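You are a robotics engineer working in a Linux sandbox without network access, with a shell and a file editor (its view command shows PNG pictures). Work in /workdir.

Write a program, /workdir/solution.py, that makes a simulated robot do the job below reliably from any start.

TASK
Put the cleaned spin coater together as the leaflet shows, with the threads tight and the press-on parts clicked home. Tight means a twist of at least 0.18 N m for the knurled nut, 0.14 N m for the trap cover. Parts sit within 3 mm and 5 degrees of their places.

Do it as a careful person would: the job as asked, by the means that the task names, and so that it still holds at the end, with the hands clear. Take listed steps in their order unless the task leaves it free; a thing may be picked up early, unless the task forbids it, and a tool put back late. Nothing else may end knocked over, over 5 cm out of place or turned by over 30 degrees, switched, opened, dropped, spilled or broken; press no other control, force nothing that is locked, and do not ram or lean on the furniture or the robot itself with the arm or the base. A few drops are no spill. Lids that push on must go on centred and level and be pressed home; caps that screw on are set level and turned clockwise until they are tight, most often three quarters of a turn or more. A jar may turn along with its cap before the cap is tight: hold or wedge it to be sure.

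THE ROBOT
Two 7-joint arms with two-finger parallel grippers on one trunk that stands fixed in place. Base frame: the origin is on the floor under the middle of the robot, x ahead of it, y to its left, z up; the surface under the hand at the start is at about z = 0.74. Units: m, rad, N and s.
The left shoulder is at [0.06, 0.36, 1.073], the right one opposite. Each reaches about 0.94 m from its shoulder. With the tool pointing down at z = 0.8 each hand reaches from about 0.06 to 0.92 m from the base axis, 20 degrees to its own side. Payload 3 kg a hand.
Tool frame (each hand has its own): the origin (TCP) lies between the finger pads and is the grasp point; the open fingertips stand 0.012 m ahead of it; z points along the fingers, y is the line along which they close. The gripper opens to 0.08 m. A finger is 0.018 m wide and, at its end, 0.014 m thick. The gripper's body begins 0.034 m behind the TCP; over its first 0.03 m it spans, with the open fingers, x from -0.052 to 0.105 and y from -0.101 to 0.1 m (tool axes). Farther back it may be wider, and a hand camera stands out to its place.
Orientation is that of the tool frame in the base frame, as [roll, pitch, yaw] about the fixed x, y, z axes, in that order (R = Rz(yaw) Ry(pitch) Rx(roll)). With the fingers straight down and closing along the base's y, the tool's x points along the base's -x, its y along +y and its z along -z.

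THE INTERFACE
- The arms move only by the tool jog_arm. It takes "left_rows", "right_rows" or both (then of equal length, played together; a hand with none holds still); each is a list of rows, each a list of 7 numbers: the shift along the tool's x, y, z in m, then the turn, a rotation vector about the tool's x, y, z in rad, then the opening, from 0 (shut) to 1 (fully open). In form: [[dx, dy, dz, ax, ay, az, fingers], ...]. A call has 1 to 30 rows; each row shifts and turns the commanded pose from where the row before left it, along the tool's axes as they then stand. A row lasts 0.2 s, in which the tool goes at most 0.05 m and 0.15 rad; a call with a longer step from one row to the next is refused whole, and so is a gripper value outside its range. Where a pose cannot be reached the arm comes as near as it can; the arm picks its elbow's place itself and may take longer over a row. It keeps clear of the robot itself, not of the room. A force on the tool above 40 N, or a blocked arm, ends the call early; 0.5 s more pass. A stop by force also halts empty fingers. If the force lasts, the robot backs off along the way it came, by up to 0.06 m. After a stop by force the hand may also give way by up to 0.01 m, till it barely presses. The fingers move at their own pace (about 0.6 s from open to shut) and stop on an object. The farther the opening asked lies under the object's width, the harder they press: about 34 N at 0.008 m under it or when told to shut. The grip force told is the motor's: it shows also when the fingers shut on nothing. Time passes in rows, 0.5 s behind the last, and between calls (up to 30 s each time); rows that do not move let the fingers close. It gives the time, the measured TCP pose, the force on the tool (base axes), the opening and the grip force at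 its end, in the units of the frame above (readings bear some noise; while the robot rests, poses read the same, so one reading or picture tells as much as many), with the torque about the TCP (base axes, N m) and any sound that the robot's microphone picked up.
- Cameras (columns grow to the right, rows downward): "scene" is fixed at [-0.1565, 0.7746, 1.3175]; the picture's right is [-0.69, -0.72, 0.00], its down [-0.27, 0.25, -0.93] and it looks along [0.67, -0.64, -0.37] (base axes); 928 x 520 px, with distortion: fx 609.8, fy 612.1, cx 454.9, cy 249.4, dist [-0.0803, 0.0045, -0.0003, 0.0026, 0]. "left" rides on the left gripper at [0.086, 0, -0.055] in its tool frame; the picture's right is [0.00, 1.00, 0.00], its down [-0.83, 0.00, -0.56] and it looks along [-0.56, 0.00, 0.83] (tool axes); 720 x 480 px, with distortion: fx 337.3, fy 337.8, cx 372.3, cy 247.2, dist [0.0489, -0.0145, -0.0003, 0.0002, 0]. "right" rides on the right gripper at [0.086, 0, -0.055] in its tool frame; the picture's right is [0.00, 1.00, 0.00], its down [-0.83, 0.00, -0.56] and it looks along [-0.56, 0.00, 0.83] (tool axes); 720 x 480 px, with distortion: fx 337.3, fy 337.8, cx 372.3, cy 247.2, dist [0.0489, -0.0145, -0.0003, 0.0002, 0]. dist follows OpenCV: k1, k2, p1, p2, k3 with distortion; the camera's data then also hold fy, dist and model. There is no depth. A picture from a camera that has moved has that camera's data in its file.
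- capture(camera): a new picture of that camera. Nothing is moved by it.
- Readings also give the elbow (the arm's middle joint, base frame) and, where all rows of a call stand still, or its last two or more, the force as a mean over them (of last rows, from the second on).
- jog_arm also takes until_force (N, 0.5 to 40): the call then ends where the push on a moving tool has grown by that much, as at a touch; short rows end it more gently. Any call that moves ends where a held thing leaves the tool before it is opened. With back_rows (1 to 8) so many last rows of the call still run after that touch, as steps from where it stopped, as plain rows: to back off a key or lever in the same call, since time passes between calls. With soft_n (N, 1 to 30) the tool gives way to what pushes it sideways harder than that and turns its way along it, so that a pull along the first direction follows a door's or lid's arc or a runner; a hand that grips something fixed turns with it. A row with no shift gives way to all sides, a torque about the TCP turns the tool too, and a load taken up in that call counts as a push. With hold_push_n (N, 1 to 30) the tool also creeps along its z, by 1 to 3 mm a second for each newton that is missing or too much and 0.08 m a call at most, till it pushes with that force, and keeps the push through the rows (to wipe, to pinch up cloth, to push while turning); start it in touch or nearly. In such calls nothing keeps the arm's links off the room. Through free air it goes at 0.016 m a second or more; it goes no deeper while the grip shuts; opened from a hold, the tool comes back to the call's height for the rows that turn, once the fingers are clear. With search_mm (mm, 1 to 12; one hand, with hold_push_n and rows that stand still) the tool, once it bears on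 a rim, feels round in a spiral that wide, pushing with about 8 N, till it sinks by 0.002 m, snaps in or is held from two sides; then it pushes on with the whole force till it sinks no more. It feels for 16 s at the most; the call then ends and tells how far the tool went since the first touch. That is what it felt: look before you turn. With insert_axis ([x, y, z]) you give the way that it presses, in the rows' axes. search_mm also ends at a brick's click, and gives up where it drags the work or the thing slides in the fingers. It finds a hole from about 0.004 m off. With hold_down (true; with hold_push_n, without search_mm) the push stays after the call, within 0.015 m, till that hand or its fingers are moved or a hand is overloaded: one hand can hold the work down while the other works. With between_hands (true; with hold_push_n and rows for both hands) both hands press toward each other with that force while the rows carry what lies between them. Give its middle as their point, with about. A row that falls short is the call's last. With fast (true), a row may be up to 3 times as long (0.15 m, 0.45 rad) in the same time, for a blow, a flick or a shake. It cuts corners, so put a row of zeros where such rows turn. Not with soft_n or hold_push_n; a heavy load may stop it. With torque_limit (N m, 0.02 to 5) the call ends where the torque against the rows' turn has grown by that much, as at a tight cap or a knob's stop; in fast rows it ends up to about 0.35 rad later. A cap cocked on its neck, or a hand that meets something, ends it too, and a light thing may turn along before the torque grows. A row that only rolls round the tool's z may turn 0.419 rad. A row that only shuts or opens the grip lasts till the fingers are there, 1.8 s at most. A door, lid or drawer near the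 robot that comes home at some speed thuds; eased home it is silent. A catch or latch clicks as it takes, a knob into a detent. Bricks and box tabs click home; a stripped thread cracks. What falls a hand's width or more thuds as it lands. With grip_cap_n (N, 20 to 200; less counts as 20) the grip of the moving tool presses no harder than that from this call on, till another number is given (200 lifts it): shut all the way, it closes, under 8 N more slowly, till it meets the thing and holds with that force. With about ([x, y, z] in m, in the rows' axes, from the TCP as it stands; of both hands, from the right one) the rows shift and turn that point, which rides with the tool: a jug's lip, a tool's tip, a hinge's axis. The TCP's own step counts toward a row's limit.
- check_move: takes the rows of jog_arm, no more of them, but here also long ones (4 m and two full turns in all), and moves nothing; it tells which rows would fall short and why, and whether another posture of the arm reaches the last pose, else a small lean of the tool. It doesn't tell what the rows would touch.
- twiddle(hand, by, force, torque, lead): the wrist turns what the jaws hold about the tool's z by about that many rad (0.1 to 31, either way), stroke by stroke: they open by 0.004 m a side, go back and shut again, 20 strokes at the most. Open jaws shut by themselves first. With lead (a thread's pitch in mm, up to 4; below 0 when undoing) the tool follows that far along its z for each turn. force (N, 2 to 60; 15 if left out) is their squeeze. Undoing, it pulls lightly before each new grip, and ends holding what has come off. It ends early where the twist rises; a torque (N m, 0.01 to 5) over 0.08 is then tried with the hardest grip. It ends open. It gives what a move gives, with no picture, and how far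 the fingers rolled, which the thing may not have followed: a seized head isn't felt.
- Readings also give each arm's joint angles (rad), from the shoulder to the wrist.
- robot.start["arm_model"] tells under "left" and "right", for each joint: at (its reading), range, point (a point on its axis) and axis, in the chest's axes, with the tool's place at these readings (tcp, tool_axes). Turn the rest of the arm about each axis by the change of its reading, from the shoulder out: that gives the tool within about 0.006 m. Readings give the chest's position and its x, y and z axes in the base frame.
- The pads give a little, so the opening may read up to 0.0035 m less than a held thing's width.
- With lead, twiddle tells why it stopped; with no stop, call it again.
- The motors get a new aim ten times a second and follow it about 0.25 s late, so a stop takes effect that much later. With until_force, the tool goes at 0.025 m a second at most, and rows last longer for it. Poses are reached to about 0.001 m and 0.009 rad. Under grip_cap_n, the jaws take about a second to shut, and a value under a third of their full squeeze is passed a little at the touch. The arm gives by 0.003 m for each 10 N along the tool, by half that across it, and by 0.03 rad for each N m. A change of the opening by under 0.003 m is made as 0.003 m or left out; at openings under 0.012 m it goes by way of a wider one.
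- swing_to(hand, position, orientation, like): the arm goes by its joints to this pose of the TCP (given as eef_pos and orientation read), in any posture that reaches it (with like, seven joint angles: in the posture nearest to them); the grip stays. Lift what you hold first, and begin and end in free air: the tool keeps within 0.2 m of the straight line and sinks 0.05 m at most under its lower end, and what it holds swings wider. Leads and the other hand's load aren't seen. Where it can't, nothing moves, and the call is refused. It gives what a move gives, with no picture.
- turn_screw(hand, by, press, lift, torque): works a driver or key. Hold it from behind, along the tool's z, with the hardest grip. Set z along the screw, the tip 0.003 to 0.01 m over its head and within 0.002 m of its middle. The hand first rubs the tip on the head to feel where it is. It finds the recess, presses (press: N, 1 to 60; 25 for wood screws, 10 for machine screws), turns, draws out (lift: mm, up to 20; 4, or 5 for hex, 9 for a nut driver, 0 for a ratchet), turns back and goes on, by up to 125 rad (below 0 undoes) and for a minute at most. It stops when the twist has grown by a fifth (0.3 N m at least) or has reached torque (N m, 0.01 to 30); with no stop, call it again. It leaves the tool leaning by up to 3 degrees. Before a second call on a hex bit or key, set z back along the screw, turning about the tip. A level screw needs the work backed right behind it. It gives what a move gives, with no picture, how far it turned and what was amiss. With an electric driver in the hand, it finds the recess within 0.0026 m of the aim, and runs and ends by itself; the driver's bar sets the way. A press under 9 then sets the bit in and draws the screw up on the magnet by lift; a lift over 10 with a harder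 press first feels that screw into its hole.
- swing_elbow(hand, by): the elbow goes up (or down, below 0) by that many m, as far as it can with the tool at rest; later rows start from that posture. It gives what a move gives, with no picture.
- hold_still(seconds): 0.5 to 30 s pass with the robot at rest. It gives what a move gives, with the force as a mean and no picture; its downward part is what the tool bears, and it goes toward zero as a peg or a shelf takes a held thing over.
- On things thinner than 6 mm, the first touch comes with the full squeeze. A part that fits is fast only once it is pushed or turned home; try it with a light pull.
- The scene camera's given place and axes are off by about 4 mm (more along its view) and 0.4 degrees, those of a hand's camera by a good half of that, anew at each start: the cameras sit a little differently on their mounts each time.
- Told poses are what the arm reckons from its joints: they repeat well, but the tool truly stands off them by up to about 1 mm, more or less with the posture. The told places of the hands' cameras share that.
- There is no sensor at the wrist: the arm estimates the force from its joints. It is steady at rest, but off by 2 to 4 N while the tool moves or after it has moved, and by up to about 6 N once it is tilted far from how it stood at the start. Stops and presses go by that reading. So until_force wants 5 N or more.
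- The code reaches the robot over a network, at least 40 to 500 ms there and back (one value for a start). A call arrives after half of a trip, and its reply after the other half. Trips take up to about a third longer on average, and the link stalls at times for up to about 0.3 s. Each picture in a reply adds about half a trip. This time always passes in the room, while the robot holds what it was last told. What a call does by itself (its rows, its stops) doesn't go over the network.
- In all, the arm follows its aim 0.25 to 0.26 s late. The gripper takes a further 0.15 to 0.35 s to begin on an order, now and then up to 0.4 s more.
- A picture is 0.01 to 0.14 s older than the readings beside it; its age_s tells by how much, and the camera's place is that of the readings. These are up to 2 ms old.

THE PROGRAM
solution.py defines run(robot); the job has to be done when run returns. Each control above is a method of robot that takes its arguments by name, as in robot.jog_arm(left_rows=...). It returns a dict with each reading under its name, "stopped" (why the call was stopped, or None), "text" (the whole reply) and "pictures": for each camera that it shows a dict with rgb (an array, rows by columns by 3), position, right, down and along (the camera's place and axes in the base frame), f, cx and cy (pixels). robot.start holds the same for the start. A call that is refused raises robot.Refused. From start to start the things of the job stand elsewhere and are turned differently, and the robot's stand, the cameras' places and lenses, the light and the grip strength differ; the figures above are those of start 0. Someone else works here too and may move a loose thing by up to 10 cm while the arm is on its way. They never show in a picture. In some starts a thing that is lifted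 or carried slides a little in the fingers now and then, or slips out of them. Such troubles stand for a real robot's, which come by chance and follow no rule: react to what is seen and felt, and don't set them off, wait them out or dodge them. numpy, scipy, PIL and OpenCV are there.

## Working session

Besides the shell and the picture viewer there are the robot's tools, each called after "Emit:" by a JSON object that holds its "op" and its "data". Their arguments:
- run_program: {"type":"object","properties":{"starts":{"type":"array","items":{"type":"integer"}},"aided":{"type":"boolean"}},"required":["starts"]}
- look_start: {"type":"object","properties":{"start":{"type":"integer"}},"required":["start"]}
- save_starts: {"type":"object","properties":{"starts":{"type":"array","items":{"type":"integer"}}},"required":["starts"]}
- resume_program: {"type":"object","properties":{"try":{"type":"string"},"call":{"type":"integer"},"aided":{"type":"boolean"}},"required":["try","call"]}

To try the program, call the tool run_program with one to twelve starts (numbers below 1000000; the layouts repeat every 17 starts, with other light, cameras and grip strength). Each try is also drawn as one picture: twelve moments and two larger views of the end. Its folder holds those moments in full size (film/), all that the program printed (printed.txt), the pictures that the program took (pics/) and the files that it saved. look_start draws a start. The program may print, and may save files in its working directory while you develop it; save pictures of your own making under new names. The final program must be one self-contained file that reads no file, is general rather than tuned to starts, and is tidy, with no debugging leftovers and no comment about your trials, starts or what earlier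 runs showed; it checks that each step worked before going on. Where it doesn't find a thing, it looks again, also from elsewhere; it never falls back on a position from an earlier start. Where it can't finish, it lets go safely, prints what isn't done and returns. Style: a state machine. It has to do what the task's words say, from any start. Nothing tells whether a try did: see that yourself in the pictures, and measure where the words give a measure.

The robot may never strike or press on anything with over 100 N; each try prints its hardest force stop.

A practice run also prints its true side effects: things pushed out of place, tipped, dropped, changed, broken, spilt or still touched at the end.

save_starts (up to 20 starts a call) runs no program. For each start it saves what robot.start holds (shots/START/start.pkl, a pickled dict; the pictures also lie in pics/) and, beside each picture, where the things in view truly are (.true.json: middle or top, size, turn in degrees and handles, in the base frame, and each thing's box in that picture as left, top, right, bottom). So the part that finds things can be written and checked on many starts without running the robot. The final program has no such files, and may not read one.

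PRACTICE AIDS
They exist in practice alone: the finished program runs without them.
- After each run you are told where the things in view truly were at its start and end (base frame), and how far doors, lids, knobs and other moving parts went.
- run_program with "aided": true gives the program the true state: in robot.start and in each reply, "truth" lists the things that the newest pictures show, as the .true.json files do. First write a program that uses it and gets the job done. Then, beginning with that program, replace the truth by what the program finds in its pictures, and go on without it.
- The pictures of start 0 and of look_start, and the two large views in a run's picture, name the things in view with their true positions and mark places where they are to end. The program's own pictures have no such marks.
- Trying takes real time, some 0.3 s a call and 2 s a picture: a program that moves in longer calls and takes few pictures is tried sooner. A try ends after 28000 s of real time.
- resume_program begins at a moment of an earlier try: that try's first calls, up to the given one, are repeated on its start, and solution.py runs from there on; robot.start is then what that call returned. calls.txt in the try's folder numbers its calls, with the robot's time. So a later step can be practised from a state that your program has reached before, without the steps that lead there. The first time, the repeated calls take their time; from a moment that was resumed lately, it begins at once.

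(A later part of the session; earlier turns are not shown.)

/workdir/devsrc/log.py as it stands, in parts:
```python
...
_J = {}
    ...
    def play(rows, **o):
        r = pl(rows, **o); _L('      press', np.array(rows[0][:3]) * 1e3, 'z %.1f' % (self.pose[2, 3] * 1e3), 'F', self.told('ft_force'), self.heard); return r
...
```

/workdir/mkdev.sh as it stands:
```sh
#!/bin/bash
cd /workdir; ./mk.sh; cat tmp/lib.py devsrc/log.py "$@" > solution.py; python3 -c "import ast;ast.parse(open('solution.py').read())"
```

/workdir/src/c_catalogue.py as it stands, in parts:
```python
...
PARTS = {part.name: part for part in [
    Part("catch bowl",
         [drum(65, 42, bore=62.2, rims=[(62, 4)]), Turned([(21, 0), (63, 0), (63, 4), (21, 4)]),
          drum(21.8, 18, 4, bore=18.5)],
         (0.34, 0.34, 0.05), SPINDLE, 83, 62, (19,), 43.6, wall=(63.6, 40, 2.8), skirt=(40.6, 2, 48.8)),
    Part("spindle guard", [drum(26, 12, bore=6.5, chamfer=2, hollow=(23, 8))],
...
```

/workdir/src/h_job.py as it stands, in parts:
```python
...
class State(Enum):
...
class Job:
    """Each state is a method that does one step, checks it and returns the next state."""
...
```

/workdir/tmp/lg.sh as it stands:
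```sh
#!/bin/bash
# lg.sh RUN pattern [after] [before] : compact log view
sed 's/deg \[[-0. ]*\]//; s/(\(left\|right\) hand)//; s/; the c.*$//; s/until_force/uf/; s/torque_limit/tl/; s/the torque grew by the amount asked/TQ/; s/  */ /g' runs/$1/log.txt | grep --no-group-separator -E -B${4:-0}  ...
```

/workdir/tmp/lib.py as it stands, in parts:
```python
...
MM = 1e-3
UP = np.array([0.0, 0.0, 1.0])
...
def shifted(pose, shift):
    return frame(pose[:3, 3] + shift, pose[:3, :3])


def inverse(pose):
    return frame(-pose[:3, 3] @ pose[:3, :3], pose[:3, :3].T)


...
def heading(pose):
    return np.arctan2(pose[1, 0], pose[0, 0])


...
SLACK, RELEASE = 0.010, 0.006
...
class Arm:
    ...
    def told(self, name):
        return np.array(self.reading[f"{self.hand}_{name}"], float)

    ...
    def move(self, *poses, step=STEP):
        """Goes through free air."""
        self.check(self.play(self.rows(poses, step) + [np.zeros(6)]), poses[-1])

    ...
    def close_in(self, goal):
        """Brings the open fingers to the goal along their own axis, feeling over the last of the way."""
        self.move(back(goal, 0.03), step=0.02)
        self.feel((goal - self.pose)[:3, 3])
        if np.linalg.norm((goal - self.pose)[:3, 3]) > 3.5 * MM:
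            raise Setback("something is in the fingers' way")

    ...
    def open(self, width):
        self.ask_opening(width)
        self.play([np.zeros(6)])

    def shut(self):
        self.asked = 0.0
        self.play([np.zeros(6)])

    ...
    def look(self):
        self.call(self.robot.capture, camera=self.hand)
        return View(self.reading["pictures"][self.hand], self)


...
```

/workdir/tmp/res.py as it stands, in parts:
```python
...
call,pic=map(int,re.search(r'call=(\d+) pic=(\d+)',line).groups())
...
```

```bash
cd /workdir; W=230 tmp/lg.sh 036_start145 "." | grep -v " press\|has_slid\|rss\|truth-held" | sed "s/'//g" | uniq | awk '!/TRUE/||!seen[$0]++' | head -130
```

```text
CHOOSE syringe filter t=1528 call=0 pic=0
 plan right tilt 0 room 7.0 syringe filter final True q [ 0.1 0.8 -0. 1.5 -0. 0.9 -0.4] cpu 1
APPROACH syringe filter t=1528 call=0 pic=0
 TRUE [( arm, [0.579, 0.148, 0.919], -88.0, 0), ( nut, [0.58, 0.096, 0.935], 145.0, 0)]
 fit refit d [-0.3 0.4 0. ] sup 0.72 n 178
GRASP syringe filter t=1545 call=10 pic=1
 play {uf: 8.0} 7 F [-0.6 1.7 -0.1] Mz 0.09 op 39.9 
 fit refit d [-0.2 -0.1 0.4] sup 0.60 n 359
 fit refit d [ 0.1 -0.2 0. ] sup 0.51 n 138
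 hold [ 0. -0.9 36.7] op 28.7 gf 30.7
BRING syringe filter t=1554 call=16 pic=3
 TRUE [( arm, [0.579, 0.148, 0.919], -88.0, 0), (lter, [0.574, 0.215, 1.004], -11.0, 0), ( nut, [0.58, 0.096, 0.935], 145.0, 0)]
 fit refit_base d [-0.2 0.1 0.3] deg [0. 0. 0.3] sup 0.65 n 409
 fit refit d [0.9 0.1 0. ] deg [ 0. 0. -1.7] sup 0.65 n 105
 room 5.1 q [ 0.8 0.8 0. 1. -0. 1.4 -0.8] planned [ 0.8 0.8 0. 0.9 -0. 1.4 -0.8]
INSERT syringe filter t=1559 call=20 pic=4
 play {uf: 8} 15 foot 181.5 off [1.2 0.6] F [ 1. 3.9 -0.6] Mz 0.06 op 28.7 row 7 : TOUCH; the 
 play {hold_push_n: 10, search_mm: 4} 10 foot 172.2 off [1.1 0.2] F [-1.7 5.9 6.9] Mz 0.00 op 28.7 
 play {uf: 14} 8 foot 160.9 off [1.6 0.1] F [-1.9 2. 15.8] Mz 0.03 op 28.7 
RELEASE syringe filter t=1586 call=27 pic=4
 MOVE ERR 5.4 mm 0 mrad move [ 0.8 0.8 0.1 1.1 -0. 1.2 -0.8] 
INSPECT syringe filter t=1590 call=29 pic=4
 TRUE [( arm, [0.579, 0.148, 0.919], -88.0, 0), (lter, [0.578, 0.2, 0.925], -9.0, 1), ( nut, [0.58, 0.096, 0.935], 146.0, 0)]
 fit refit_base d [-0.3 0. 0.1] deg [0. 0. 0.1] sup 0.76 n 355
 fit refit d [-1.3 1.7 0. ] sup 0.71 n 157
 mounted syringe filter [-1.2 3. -0.1] 
CHOOSE syringe filter t=1590 call=30 pic=5
 plan right tilt 0 room 7.0 resist syringe final True q [ 0.2 0.7 -0. 1.7 -0. 0.7 -1.4] cpu 2
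APPROACH resist syringe t=1590 call=30 pic=5
 fit refit d [0.3 0.1 0. ] deg [ 0. 0. -1.6] sup 0.49 n 325
GRASP resist syringe t=1602 call=35 pic=6
 play {uf: 8.0} 7 F [-1.1 2.3 0.6] Mz 0.06 op 31.7 
 fit refit d [-0.1 -0.1 0.1] deg [0. 0. 1.1] sup 0.42 n 593
 fit refit d [-0.1 0.9 0. ] deg [ 0. 0. -0.2] sup 0.28 n 149
 hold [-59. 0.8 2.3] op 20.5 gf 31.3
BRING resist syringe t=1610 call=41 pic=8
 TRUE [( arm, [0.579, 0.148, 0.919], -88.0, 0), (lter, [0.578, 0.2, 0.925], -9.0, 1), ( nut, [0.58, 0.096, 0.935], 146.0, 0), (inge, [0.602, 0.088, 1.027], 37.0, 0)]
 fit refit_base d [ 0.6 -1.6 -0. ] sup 0.11 n 9
 !!NOTE resist syringe bring the base does not show where it was
RECOVER resist syringe t=1618 call=45 pic=9
BRING resist syringe t=1619 call=46 pic=9
 fit refit_base d [ 0.6 -1.5 -0. ] sup 0.10 n 9
 !!NOTE resist syringe bring the base does not show where it was
RECOVER resist syringe t=1622 call=49 pic=10
BRING resist syringe t=1624 call=50 pic=10
 TRUE [( arm, [0.579, 0.148, 0.919], -88.0, 0), (lter, [0.578, 0.2, 0.925], -9.0, 1), ( nut, [0.58, 0.096, 0.935], 146.0, 0), (inge, [0.602, 0.088, 1.028], 37.0, 0)]
 fit refit_base d [ 0.6 -1.5 -0. ] sup 0.10 n 9
 !!NOTE resist syringe bring the base does not show where it was
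RECOVER resist syringe t=1626 call=53 pic=11
BRING resist syringe t=1629 call=54 pic=11
 room 7.0 q [ 0.4 0.3 0. 2.4 -0. 0.4 -0.4] planned [ 0.4 0.3 -0. 2.4 -0. 0.4 -0.4]
BRING resist syringe t=1637 call=58 pic=12
 room 7.0 q [ 0.4 0.3 0. 2.4 -0. 0.4 -0.4] planned [ 0.4 0.3 -0. 2.5 -0. 0.4 -0.4]
INSERT resist syringe t=1640 call=61 pic=13
 play {uf: 8.0} 4 foot 11.0 off [ -33.4 -313.7] F [-0.9 2.1 0.3] Mz -0.09 op 20.5 row 3 : TOUCH; the 
RELEASE resist syringe t=1646 call=65 pic=13
INSPECT resist syringe t=1649 call=67 pic=13
 mounted syringe filter [-1.2 3. -0.1] 
SURVEY resist syringe t=1649 call=67 pic=13
 fit refit_base d [ 0.3 -0.2 0.1] deg [ 0. 0. -0.3] sup 0.66 n 16028
FIND resist syringe t=1743 call=136 pic=31
 rest resist syringe [ 519.8 -140.4 750.9] tilt 90 like 0.41
 rest resist syringe [ 519.9 -140.3 750.9] tilt 90 like 0.41
 rest resist syringe [ 571.4 -883.6 763.1] tilt 55 like 0.22
 missing [resist syringe] 3 base [577.2 142.5 740.1] -87.2
SEEK resist syringe t=1743 call=136 pic=31
 rest resist syringe [ 519.2 -141.1 750.7] tilt 90 like 0.53
SEEK resist syringe t=1798 call=152 pic=36
CHOOSE resist syringe t=1798 call=152 pic=36
 plan right tilt -0 room 7.0 resist syringe final True q [ 0.4 0.3 -0. 2.4 -0. 0.4 -0.4] cpu 2
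APPROACH resist syringe t=1798 call=152 pic=36
 fit refit d [0.7 1.1 0. ] deg [0. 0. 0.1] sup 0.61 n 338
 fit refit d [-2.2 -2.5 0. ] deg [0. 0. 0.1] sup 0.49 n 349
GRASP resist syringe t=1835 call=156 pic=37
 play {uf: 8.0} 6 F [0.1 1.5 0.6] Mz 0.12 op 31.4 
 fit refit d [-0. 0. 0.3] sup 0.57 n 645
 fit refit d [0.6 0.1 0. ] deg [0. 0. 0.2] sup 0.54 n 171
 hold [-45.4 -0.4 3. ] op 20.5 gf 31.0
BRING resist syringe t=1843 call=162 pic=39
 TRUE [( arm, [0.579, 0.148, 0.919], -88.0, 0), (lter, [0.578, 0.2, 0.925], -9.0, 1), ( nut, [0.58, 0.096, 0.935], 146.0, 0), (inge, [0.468, 0.237, 1.038], -83.0, 1)]
 room 7.0 q [ 1.5 0.5 -0.4 1.9 -2. 1. -0.6] planned [ 1.5 0.5 -0.4 1.9 -1.9 1. -0.6]
BRING resist syringe t=1853 call=168 pic=40
 TRUE [( arm, [0.579, 0.148, 0.919], -88.0, 0), (lter, [0.578, 0.2, 0.925], -9.0, 1), ( nut, [0.58, 0.096, 0.935], 146.0, 0), (inge, [0.468, 0.238, 1.038], -84.0, 2)]
 fit refit_base d [-0.1 -0.9 -0. ] deg [ 0. 0. -0.1] sup 0.57 n 618
 fit refit d [ 1.7 -1.7 0. ] sup 0.64 n 27
 room 7.0 q [ 1.5 0.5 -0.4 1.9 -2. 1. -0.6] planned [ 1.5 0.5 -0.4 1.9 -1.9 1. -0.6]
INSERT resist syringe t=1856 call=171 pic=41
 play {uf: 8} 7 foot 206.2 off [-0.2 -0.4] F [ 2.1 -1.1 -0.3] Mz 0.38 op 20.5 row 5 : TOUCH; the 
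 play {hold_push_n: 10, search_mm: 4} 10 foot 197.9 off [-3.2 1.8] F [ 0.8 -1.7 1.7] Mz 0.24 op 20.5 row 10 : it sank and bears again, or is held from two sides
 play {uf: 14} 3 foot 197.6 off [-2.7 2.1] F [-0.5 -2.7 11.3] Mz 0.20 op 20.5 
 play {} 1 foot 196.6 off [-1.9 2.4] F [-1.2 -3.4 18.9] Mz 0.21 op 20.5 snap 
RELEASE resist syringe t=1876 call=182 pic=41
INSPECT resist syringe t=1880 call=184 pic=41
 TRUE [( arm, [0.579, 0.148, 0.919], -89.0, 0), (lter, [0.578, 0.201, 0.923], -5.0, 0), ( nut, [0.58, 0.096, 0.935], 146.0, 0), (inge, [0.578, 0.201, 0.974], -83.0, 0)]
 fit refit_base d [-0.2 0.5 0.1] deg [0. 0. 0.1] sup 0.48 n 441
 fit refit d [ 1.8 -0.8 0. ] sup 0.69 n 318
 mounted resist syringe [-0.4 4.6 -0.1] 
ALIGN resist syringe t=1880 call=185 pic=42
 fit refit_base d [0. 0.8 0.5] sup 0.68 n 9409
 fit measure_swing d [-0.3 0.5 -0.2] deg [ 0. 0. -0.1] sup 0.65 n 886
 swing aside 3.0
 play {uf: 8.0} 6 F [ 2. 1.1 -0.8] Mz 0.18 op 42.2 
 TRUE [( arm, [0.579, 0.148, 0.919], -88.0, 0), (lter, [0.577, 0.2, 0.923], -5.0, 0), ( nut, [0.58, 0.096, 0.935], 146.0, 0), (inge, [0.577, 0.2, 0.974], -83.0, 0)]
 fit refit_base d [-0.1 -0.2 0. ] sup 0.69 n 9394
 fit measure_swing d [ 0.1 0.2 -0.3] deg [0. 0. 0.3] sup 0.64 n 877
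 swing aside 2.4
 play {uf: 8.0} 7 F [ 2.9 -1.6 0.6] Mz 0.12 op 41.9 
 TRUE [( arm, [0.578, 0.148, 0.919], -88.0, 0), (lter, [0.576, 0.2, 0.923], -3.0, 0), ( nut, [0.58, 0.096, 0.935], 146.0, 0), (inge, [0.577, 0.2, 0.974], -81.0, 0)]
 fit refit_base d [-0.1 -0.1 -0. ] deg [0. 0. 0.1] sup 0.70 n 9411
 fit measure_swing d [ 0. 0.2 -0.2] deg [0. 0. 0.2] sup 0.65 n 880
 swing aside 2.1
 play {uf: 8.0} 6 F [ 1.5 -0.9 1.6] Mz 0.31 op 41.9 
 TRUE [( arm, [0.578, 0.148, 0.919], -88.0, 0), (lter, [0.576, 0.201, 0.923], -2.0, 0), ( nut, [0.58, 0.096, 0.935], 147.0, 0), (inge, [0.576, 0.201, 0.974], -80.0, 0)]
 fit refit_base d [-0.2 0.2 0.2] sup 0.69 n 9403
 fit measure_swing d [ 0.2 0.4 -0.4] deg [0. 0. 0.6] sup 0.65 n 881
 swing aside 1.0
CHOOSE resist syringe t=2039 call=279 pic=62
 plan left tilt 8 room 7.0 syringe head final True q [ 0.6 1.1 -0. 1. -0. 1.2 -0.1] cpu 2
APPROACH syringe head t=2039 call=279 pic=62
 fit refit d [-0.3 0.3 0. ] sup 0.70 n 137
GRASP syringe head t=2048 call=283 pic=63
 play {uf: 8.0} 7 F [1.6 0.8 1.1] Mz 0.17 op 38.9 
 fit refit d [-0. -0.2 -0.3] sup 0.68 n 274
 fit refit d [-0.4 -0.6 0. ] sup 0.68 n 89
 hold [-2.4 -0.5 14.6] op 28.1 gf 31.1
BRING syringe head t=2056 call=289 pic=65
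 fit refit_base d [0.4 0.3 0.3] deg [ 0. 0. -0.2] sup 0.70 n 1992
 fit refit d [-1.4 1.2 0. ] sup 0.57 n 309
 room 6.2 q [ 0.4 0.1 -0. 1.9 -0. 1.3 -0.3] planned [ 0.3 0.1 0. 1.9 -0. 1.3 -0.3]
INSERT syringe head t=2065 call=294 pic=66
```

```bash
cd /workdir && cat > devsrc/x6.py <<'EOF'

def _choose(self):
    _J['j'] = self; _J['state'] = 'x'
    arm = self.arm; part = PARTS['knurled nut']; self.steps = []
    def tr():
        t = arm.reading['truth']; t = t['things'] if isinstance(t, dict) else t
        return [x['yaw'] for n in ('knurled nut', 'dispense arm') for x in t if x['name'] == n]
    arm.look(); arm.call(self.robot.capture, camera='scene'); print('start', tr())
    tool = shifted(arm.pose, -0.045 * UP); arm.close_in(tool)
    def sweep(tag, steps, stop):
        arm.shut(); h0 = arm.pose; out = ['%.2f' % arm.told('torque')[2]]; y0 = tr()
        for a in steps:
            arm.play([(0, 0, 0, 0, 0, a)]); y = tr()
            out.append('%.0f:%.2f:%s' % (np.degrees(heading(inverse(h0) @ arm.pose)), arm.told('torque')[2], '/'.join('%.0f' % v for v in y)))
            if stop(y, y0, arm.told('torque')[2]): break
        arm.open(part.width * MM + SLACK); out.append('open %.2f %s' % (arm.told('torque')[2], tr())); arm.move(tool)
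        print(tag, ' '.join(out))
    sweep('cw', [.04] * 12, lambda y, y0, m: m < -.25)
    sweep('ccw', [-.04] * 30, lambda y, y0, m: y and abs(y[0] - y0[0]) > 28)
    sweep('cw', [.04] * 35, lambda y, y0, m: m < -.25)
    return State.DONE
Job.choose = _choose
EOF
python3 tmp/res.py 032_start145 'CHOOSE knurled nut t=1528' 0 3 devsrc/x6.py
```

```text
CHOOSE knurled nut t=1528 call=869 pic=174
```

Emit:
{"op": "resume_program", "data": {"try": "032_start145", "call": 869, "aided": true}}

```text
start 145: the program ran to its end; ended at 1614 s after 78 calls; force stops 0; side effects: none; picture: runs/037_start145/film.png
truly, at the start (base frame, m): coater base middle [0.578, 0.143, 0.842], turned -87.0 degrees; catch bowl middle [0.555, 0.381, 0.761], turned -90.0 degrees; spindle guard middle [0.377, 0.192, 0.746], turned -5.0 degrees; fragment adapter middle [0.688, -0.367, 0.745], turned -125.0 degrees; splash ring middle [0.781, 0.348, 0.759], turned -104.0 degrees; coater lid middle [0.594, 0.547, 0.753], turned -77.0 degrees; post sleeve middle [0.449, -0.076, 0.769], turned -3.0 degrees; dispense arm middle [0.422, 0.325, 0.748], turned 62.0 degrees; syringe filter middle [0.774, -0.287, 0.762], turned -78.0 degrees; bronze element middle [0.376, -0.32, 0.752], turned 34.0 degrees; waste jar middle [0.531, -0.07, 0.765], turned -52.0 degrees; medium chuck middle [0.425, 0.022, 0.751], turned -135.0 degrees; small chuck middle [0.506, -0.352, 0.751], turned -126.0 degrees; large chuck middle [0.481, -0.173, 0.751], turned 30.0 degrees; knurled nut middle [0.626, -0.189, 0.748], turned -175.0 degrees; resist syringe middle [0.669, -0.209, 0.751], turned 87.0 degrees
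truly, at the end (base frame, m): coater base middle [0.578, 0.143, 0.842], turned -87.0 degrees; catch bowl middle [0.576, 0.201, 0.824], turned -3.0 degrees; splash ring middle [0.576, 0.201, 0.857], turned -100.0 degrees; coater lid middle [0.577, 0.201, 0.884], turned -114.0 degrees; post sleeve middle [0.58, 0.095, 0.882], turned 60.0 degrees; dispense arm middle [0.58, 0.148, 0.919], turned -89.0 degrees; syringe filter middle [0.774, -0.287, 0.762], turned -78.0 degrees; waste jar middle [0.571, 0.032, 0.828], turned -50.0 degrees; medium chuck middle [0.642, 0.098, 0.814], turned -45.0 degrees; small chuck middle [0.52, 0.093, 0.814], turned -103.0 degrees; knurled nut middle [0.58, 0.096, 0.935], turned 141.0 degrees; resist syringe middle [0.725, -0.209, 0.751], turned -179.0 degrees; syringe head middle [0.678, -0.047, 0.751], turned 13.0 degrees; trap cover middle [0.641, 0.036, 0.824], turned 1.0 degrees; vent cap middle [0.571, 0.032, 0.853], turned -173.0 degrees; speed knob middle [0.517, 0.03, 0.814], turned 14.0 degrees
start [145.0, -88.0]
cw 0.30 2:0.37:145/-88 4:0.20:145/-89 6:0.26:145/-89 9:0.23:144/-89 11:0.31:144/-89 14:0.17:144/-89 16:0.10:144/-89 18:0.04:144/-89 21:-0.02:144/-89 23:-0.03:144/-89 25:0.17:144/-89 27:0.25:144/-89 open 0.15 [144.0, -89.0]
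ccw 0.02 -2:-0.05:144/-89 -5:0.09:144/-89 -7:0.15:144/-89 -9:-0.06:144/-89 -11:-0.19:145/-88 -14:-0.18:147/-88 -16:-0.08:149/-88 -18:-0.13:151/-88 -20:-0.17:153/-88 -23:-0.08:156/-88 -25:0.01:158/-88 -28:-0.08:160/-87 -30:-0.06:163/-87 -32:0.01:165/-87 -34:-0.10:168/-87 -37:0.18:170/-87 -39:0.03:172/-87 -41:-0.03:174/-87 open -0.01 [174.0, -87.0]
cw 0.09 2:0.17:171/-87 5:0.08:169/-87 7:0.06:166/-87 9:0.08:164/-87 12:0.22:162/-87 14:0.23:159/-87 16:0.17:157/-88 18:0.20:155/-88 21:0.34:153/-88 23:0.11:151/-88 25:0.34:148/-88 27:0.37:146/-88 29:0.39:144/-88 32:0.38:144/-89 34:0.51:144/-89 36:0.36:143/-89 39:0.26:143/-89 41:0.20:143/-89 43:0.33:143/-89 46:0.20:143/-89 48:0.15:143/-89 50:0.26:143/-89 53:0.12:143/-89 55:0.20:143/-89 58:0.07:143/-89 60:0.06:143/-89 62:0.08:143/-89 64:0.18:143/-89 66:0.41:143/-89 68:0.47:142/-89 70:0.39:142/-89 73:0.30:142/-89 75:0.47:142/-89 78:0.24:142/-89 80:0.30:141/-89 open 0.03 [141.0, -89.0]
The spin coater is put together.
```

```bash
cd /workdir; ls; wc -l src/*; diff -r src src_final; df -h /workdir | tail -1
```

```text
build.sh
devsrc
mk.sh
mkdev.sh
pics
runs
shots
solution.py
src
src_ctx11
src_ctx12_before
src_ctx12_run032
src_ctx8
src_ctx9
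src_final
start0
tmp
    86 src/a_geometry.py
   172 src/b_solids.py
   146 src/c_catalogue.py
   272 src/d_arm.py
   251 src/e_vision.py
   310 src/f_finder.py
   620 src/g_planner.py
   586 src/h_job.py
  2443 total
diff -r src/c_catalogue.py src_final/c_catalogue.py
62a63
>     swings: bool = False  # it goes along with the dispense arm, which has play on its post
137c138
<          (0.4, 0.5, 0.02), SPINDLE, 187, 161.2, (37.5,), 30, host="dispense arm"),
---
>          (0.4, 0.5, 0.02), SPINDLE, 187, 161.2, (37.5,), 30, host="dispense arm", swings=True),
142c143,144
<          (-0.5, -0.4, 0.6), SPINDLE, 205, 197, (45, 58, 32, 66), 22, host="syringe filter", rests=199, clicks=True),
---
>          (-0.5, -0.4, 0.6), SPINDLE, 205, 197, (45, 58, 32, 66), 22, host="syringe filter", rests=199,
>          clicks=True, swings=True),
145,146d146
< 
< SWINGING = ("dispense arm", "syringe filter", "resist syringe")   # these share the arm's play on its post
diff -r src/h_job.py src_final/h_job.py
12c12
< IN_PLACE, ALIGNED = 2.5 * MM, 1.2 * MM
---
> IN_PLACE = 2.5 * MM
33d32
<     ALIGN = auto()       # swing the dispense arm over the spindle
181,182c180,181
<     def check_base(self, *views, hiding=()):
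<         if self.refit_base(views, hiding) < SEEN:
---
>     def check_base(self, view, hiding=()):
>         if self.refit_base([view], hiding) < SEEN:
332c331
<             self.check_base(view, hiding=[self.held])
---
>             self.check_base(view, [self.held])
386a386,387
>                 if part.swings:
>                     self.straighten()
389a391,400
>     def straighten(self):
>         """Draws the dispense arm over the spindle by the part in hand, allowing for the hand's give."""
>         base, side = self.bench.base.pose, 0
>         for _ in range(3):
>             aside = (inverse(base) @ self.held.pose)[1, 3]
>             side = side or np.sign(aside) * (abs(aside) > 0.8 * MM)
>             if aside * side <= 0:
>                 break
>             self.arm.feel(-(aside + side * 1.3 * MM) * base[:3, 1], 15, step=MM)
> 
429c440
<             off = np.linalg.norm((body.pose - bench.base.pose @ part.home)[:2, 3]) * (part.name not in SWINGING)
---
>             off = np.linalg.norm((body.pose - bench.base.pose @ part.home)[:2, 3])
444,465d454
<         return State.ALIGN if part.name == SWINGING[-1] else State.CHOOSE
< 
<     def align(self):
<         """Shuts the fingers on the syringe where it ought to be, and beyond that if it stays behind."""
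<         part, bench, aim = self.part, self.bench, 0.0
<         width = part.width * MM + SLACK
<         for attempt in range(4):
<             if abs(aside := self.measure_swing()) < ALIGNED:
<                 break
<             aim -= aside if attempt else np.sign(aside) * MM
<             tools = [bench.base.pose @ part.home @ upright(0, aim, 0, yaw) @ frame(part.grips[0] * MM * UP, DOWN)
<                      for yaw in np.radians((0, 180, -20, 20, 160, 200))]
<             picks = [(pick, arm) for arm in self.arms if (pick := self.planner.picking(arm, part, tools, width))]
<             if not picks:
<                 raise Setback("there is no way to align it")
<             pick, arm = max(picks, key=lambda offer: offer[1] is self.arm)
<             self.take_turn(arm).ask_opening(width + SLACK)
<             self.planner.travel(arm, pick.poses[-1], pick.posture)
<             arm.close_in(pick.poses[0])
<             arm.shut()
<             arm.open(width + SLACK)
<             arm.move(pick.poses[-1], step=0.02)
467,479d455
< 
<     def measure_swing(self):
<         """How far the dispense arm's end lies beside the spindle, judged by the arm's heading."""
<         bench, name = self.bench, SWINGING[0]
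<         views = self.look_round(*self.planner.viewpoints(bench.on_base(name).centre, 0.12))
<         self.check_base(*views)
<         bar = bench.on_base(name)
<         motion, share = settle(views, [bar], bench.assembly(name), freedom(1, 1, 0.5, yaw=1), freedom(yaw=4), bar.pose)
<         if share < FAINT:
<             raise Setback("the dispense arm does not show where it was")
<         swing = about(PARTS[name].home, np.r_[np.zeros(5), heading(inverse(bench.base.pose) @ motion @ bar.pose)])
<         bench.mounted |= {each: swing @ PARTS[each].home for each in SWINGING}
<         return bench.mounted[SWINGING[-1]][1, 3]
/dev/vda        252G  2.2G   79G   3% /
```

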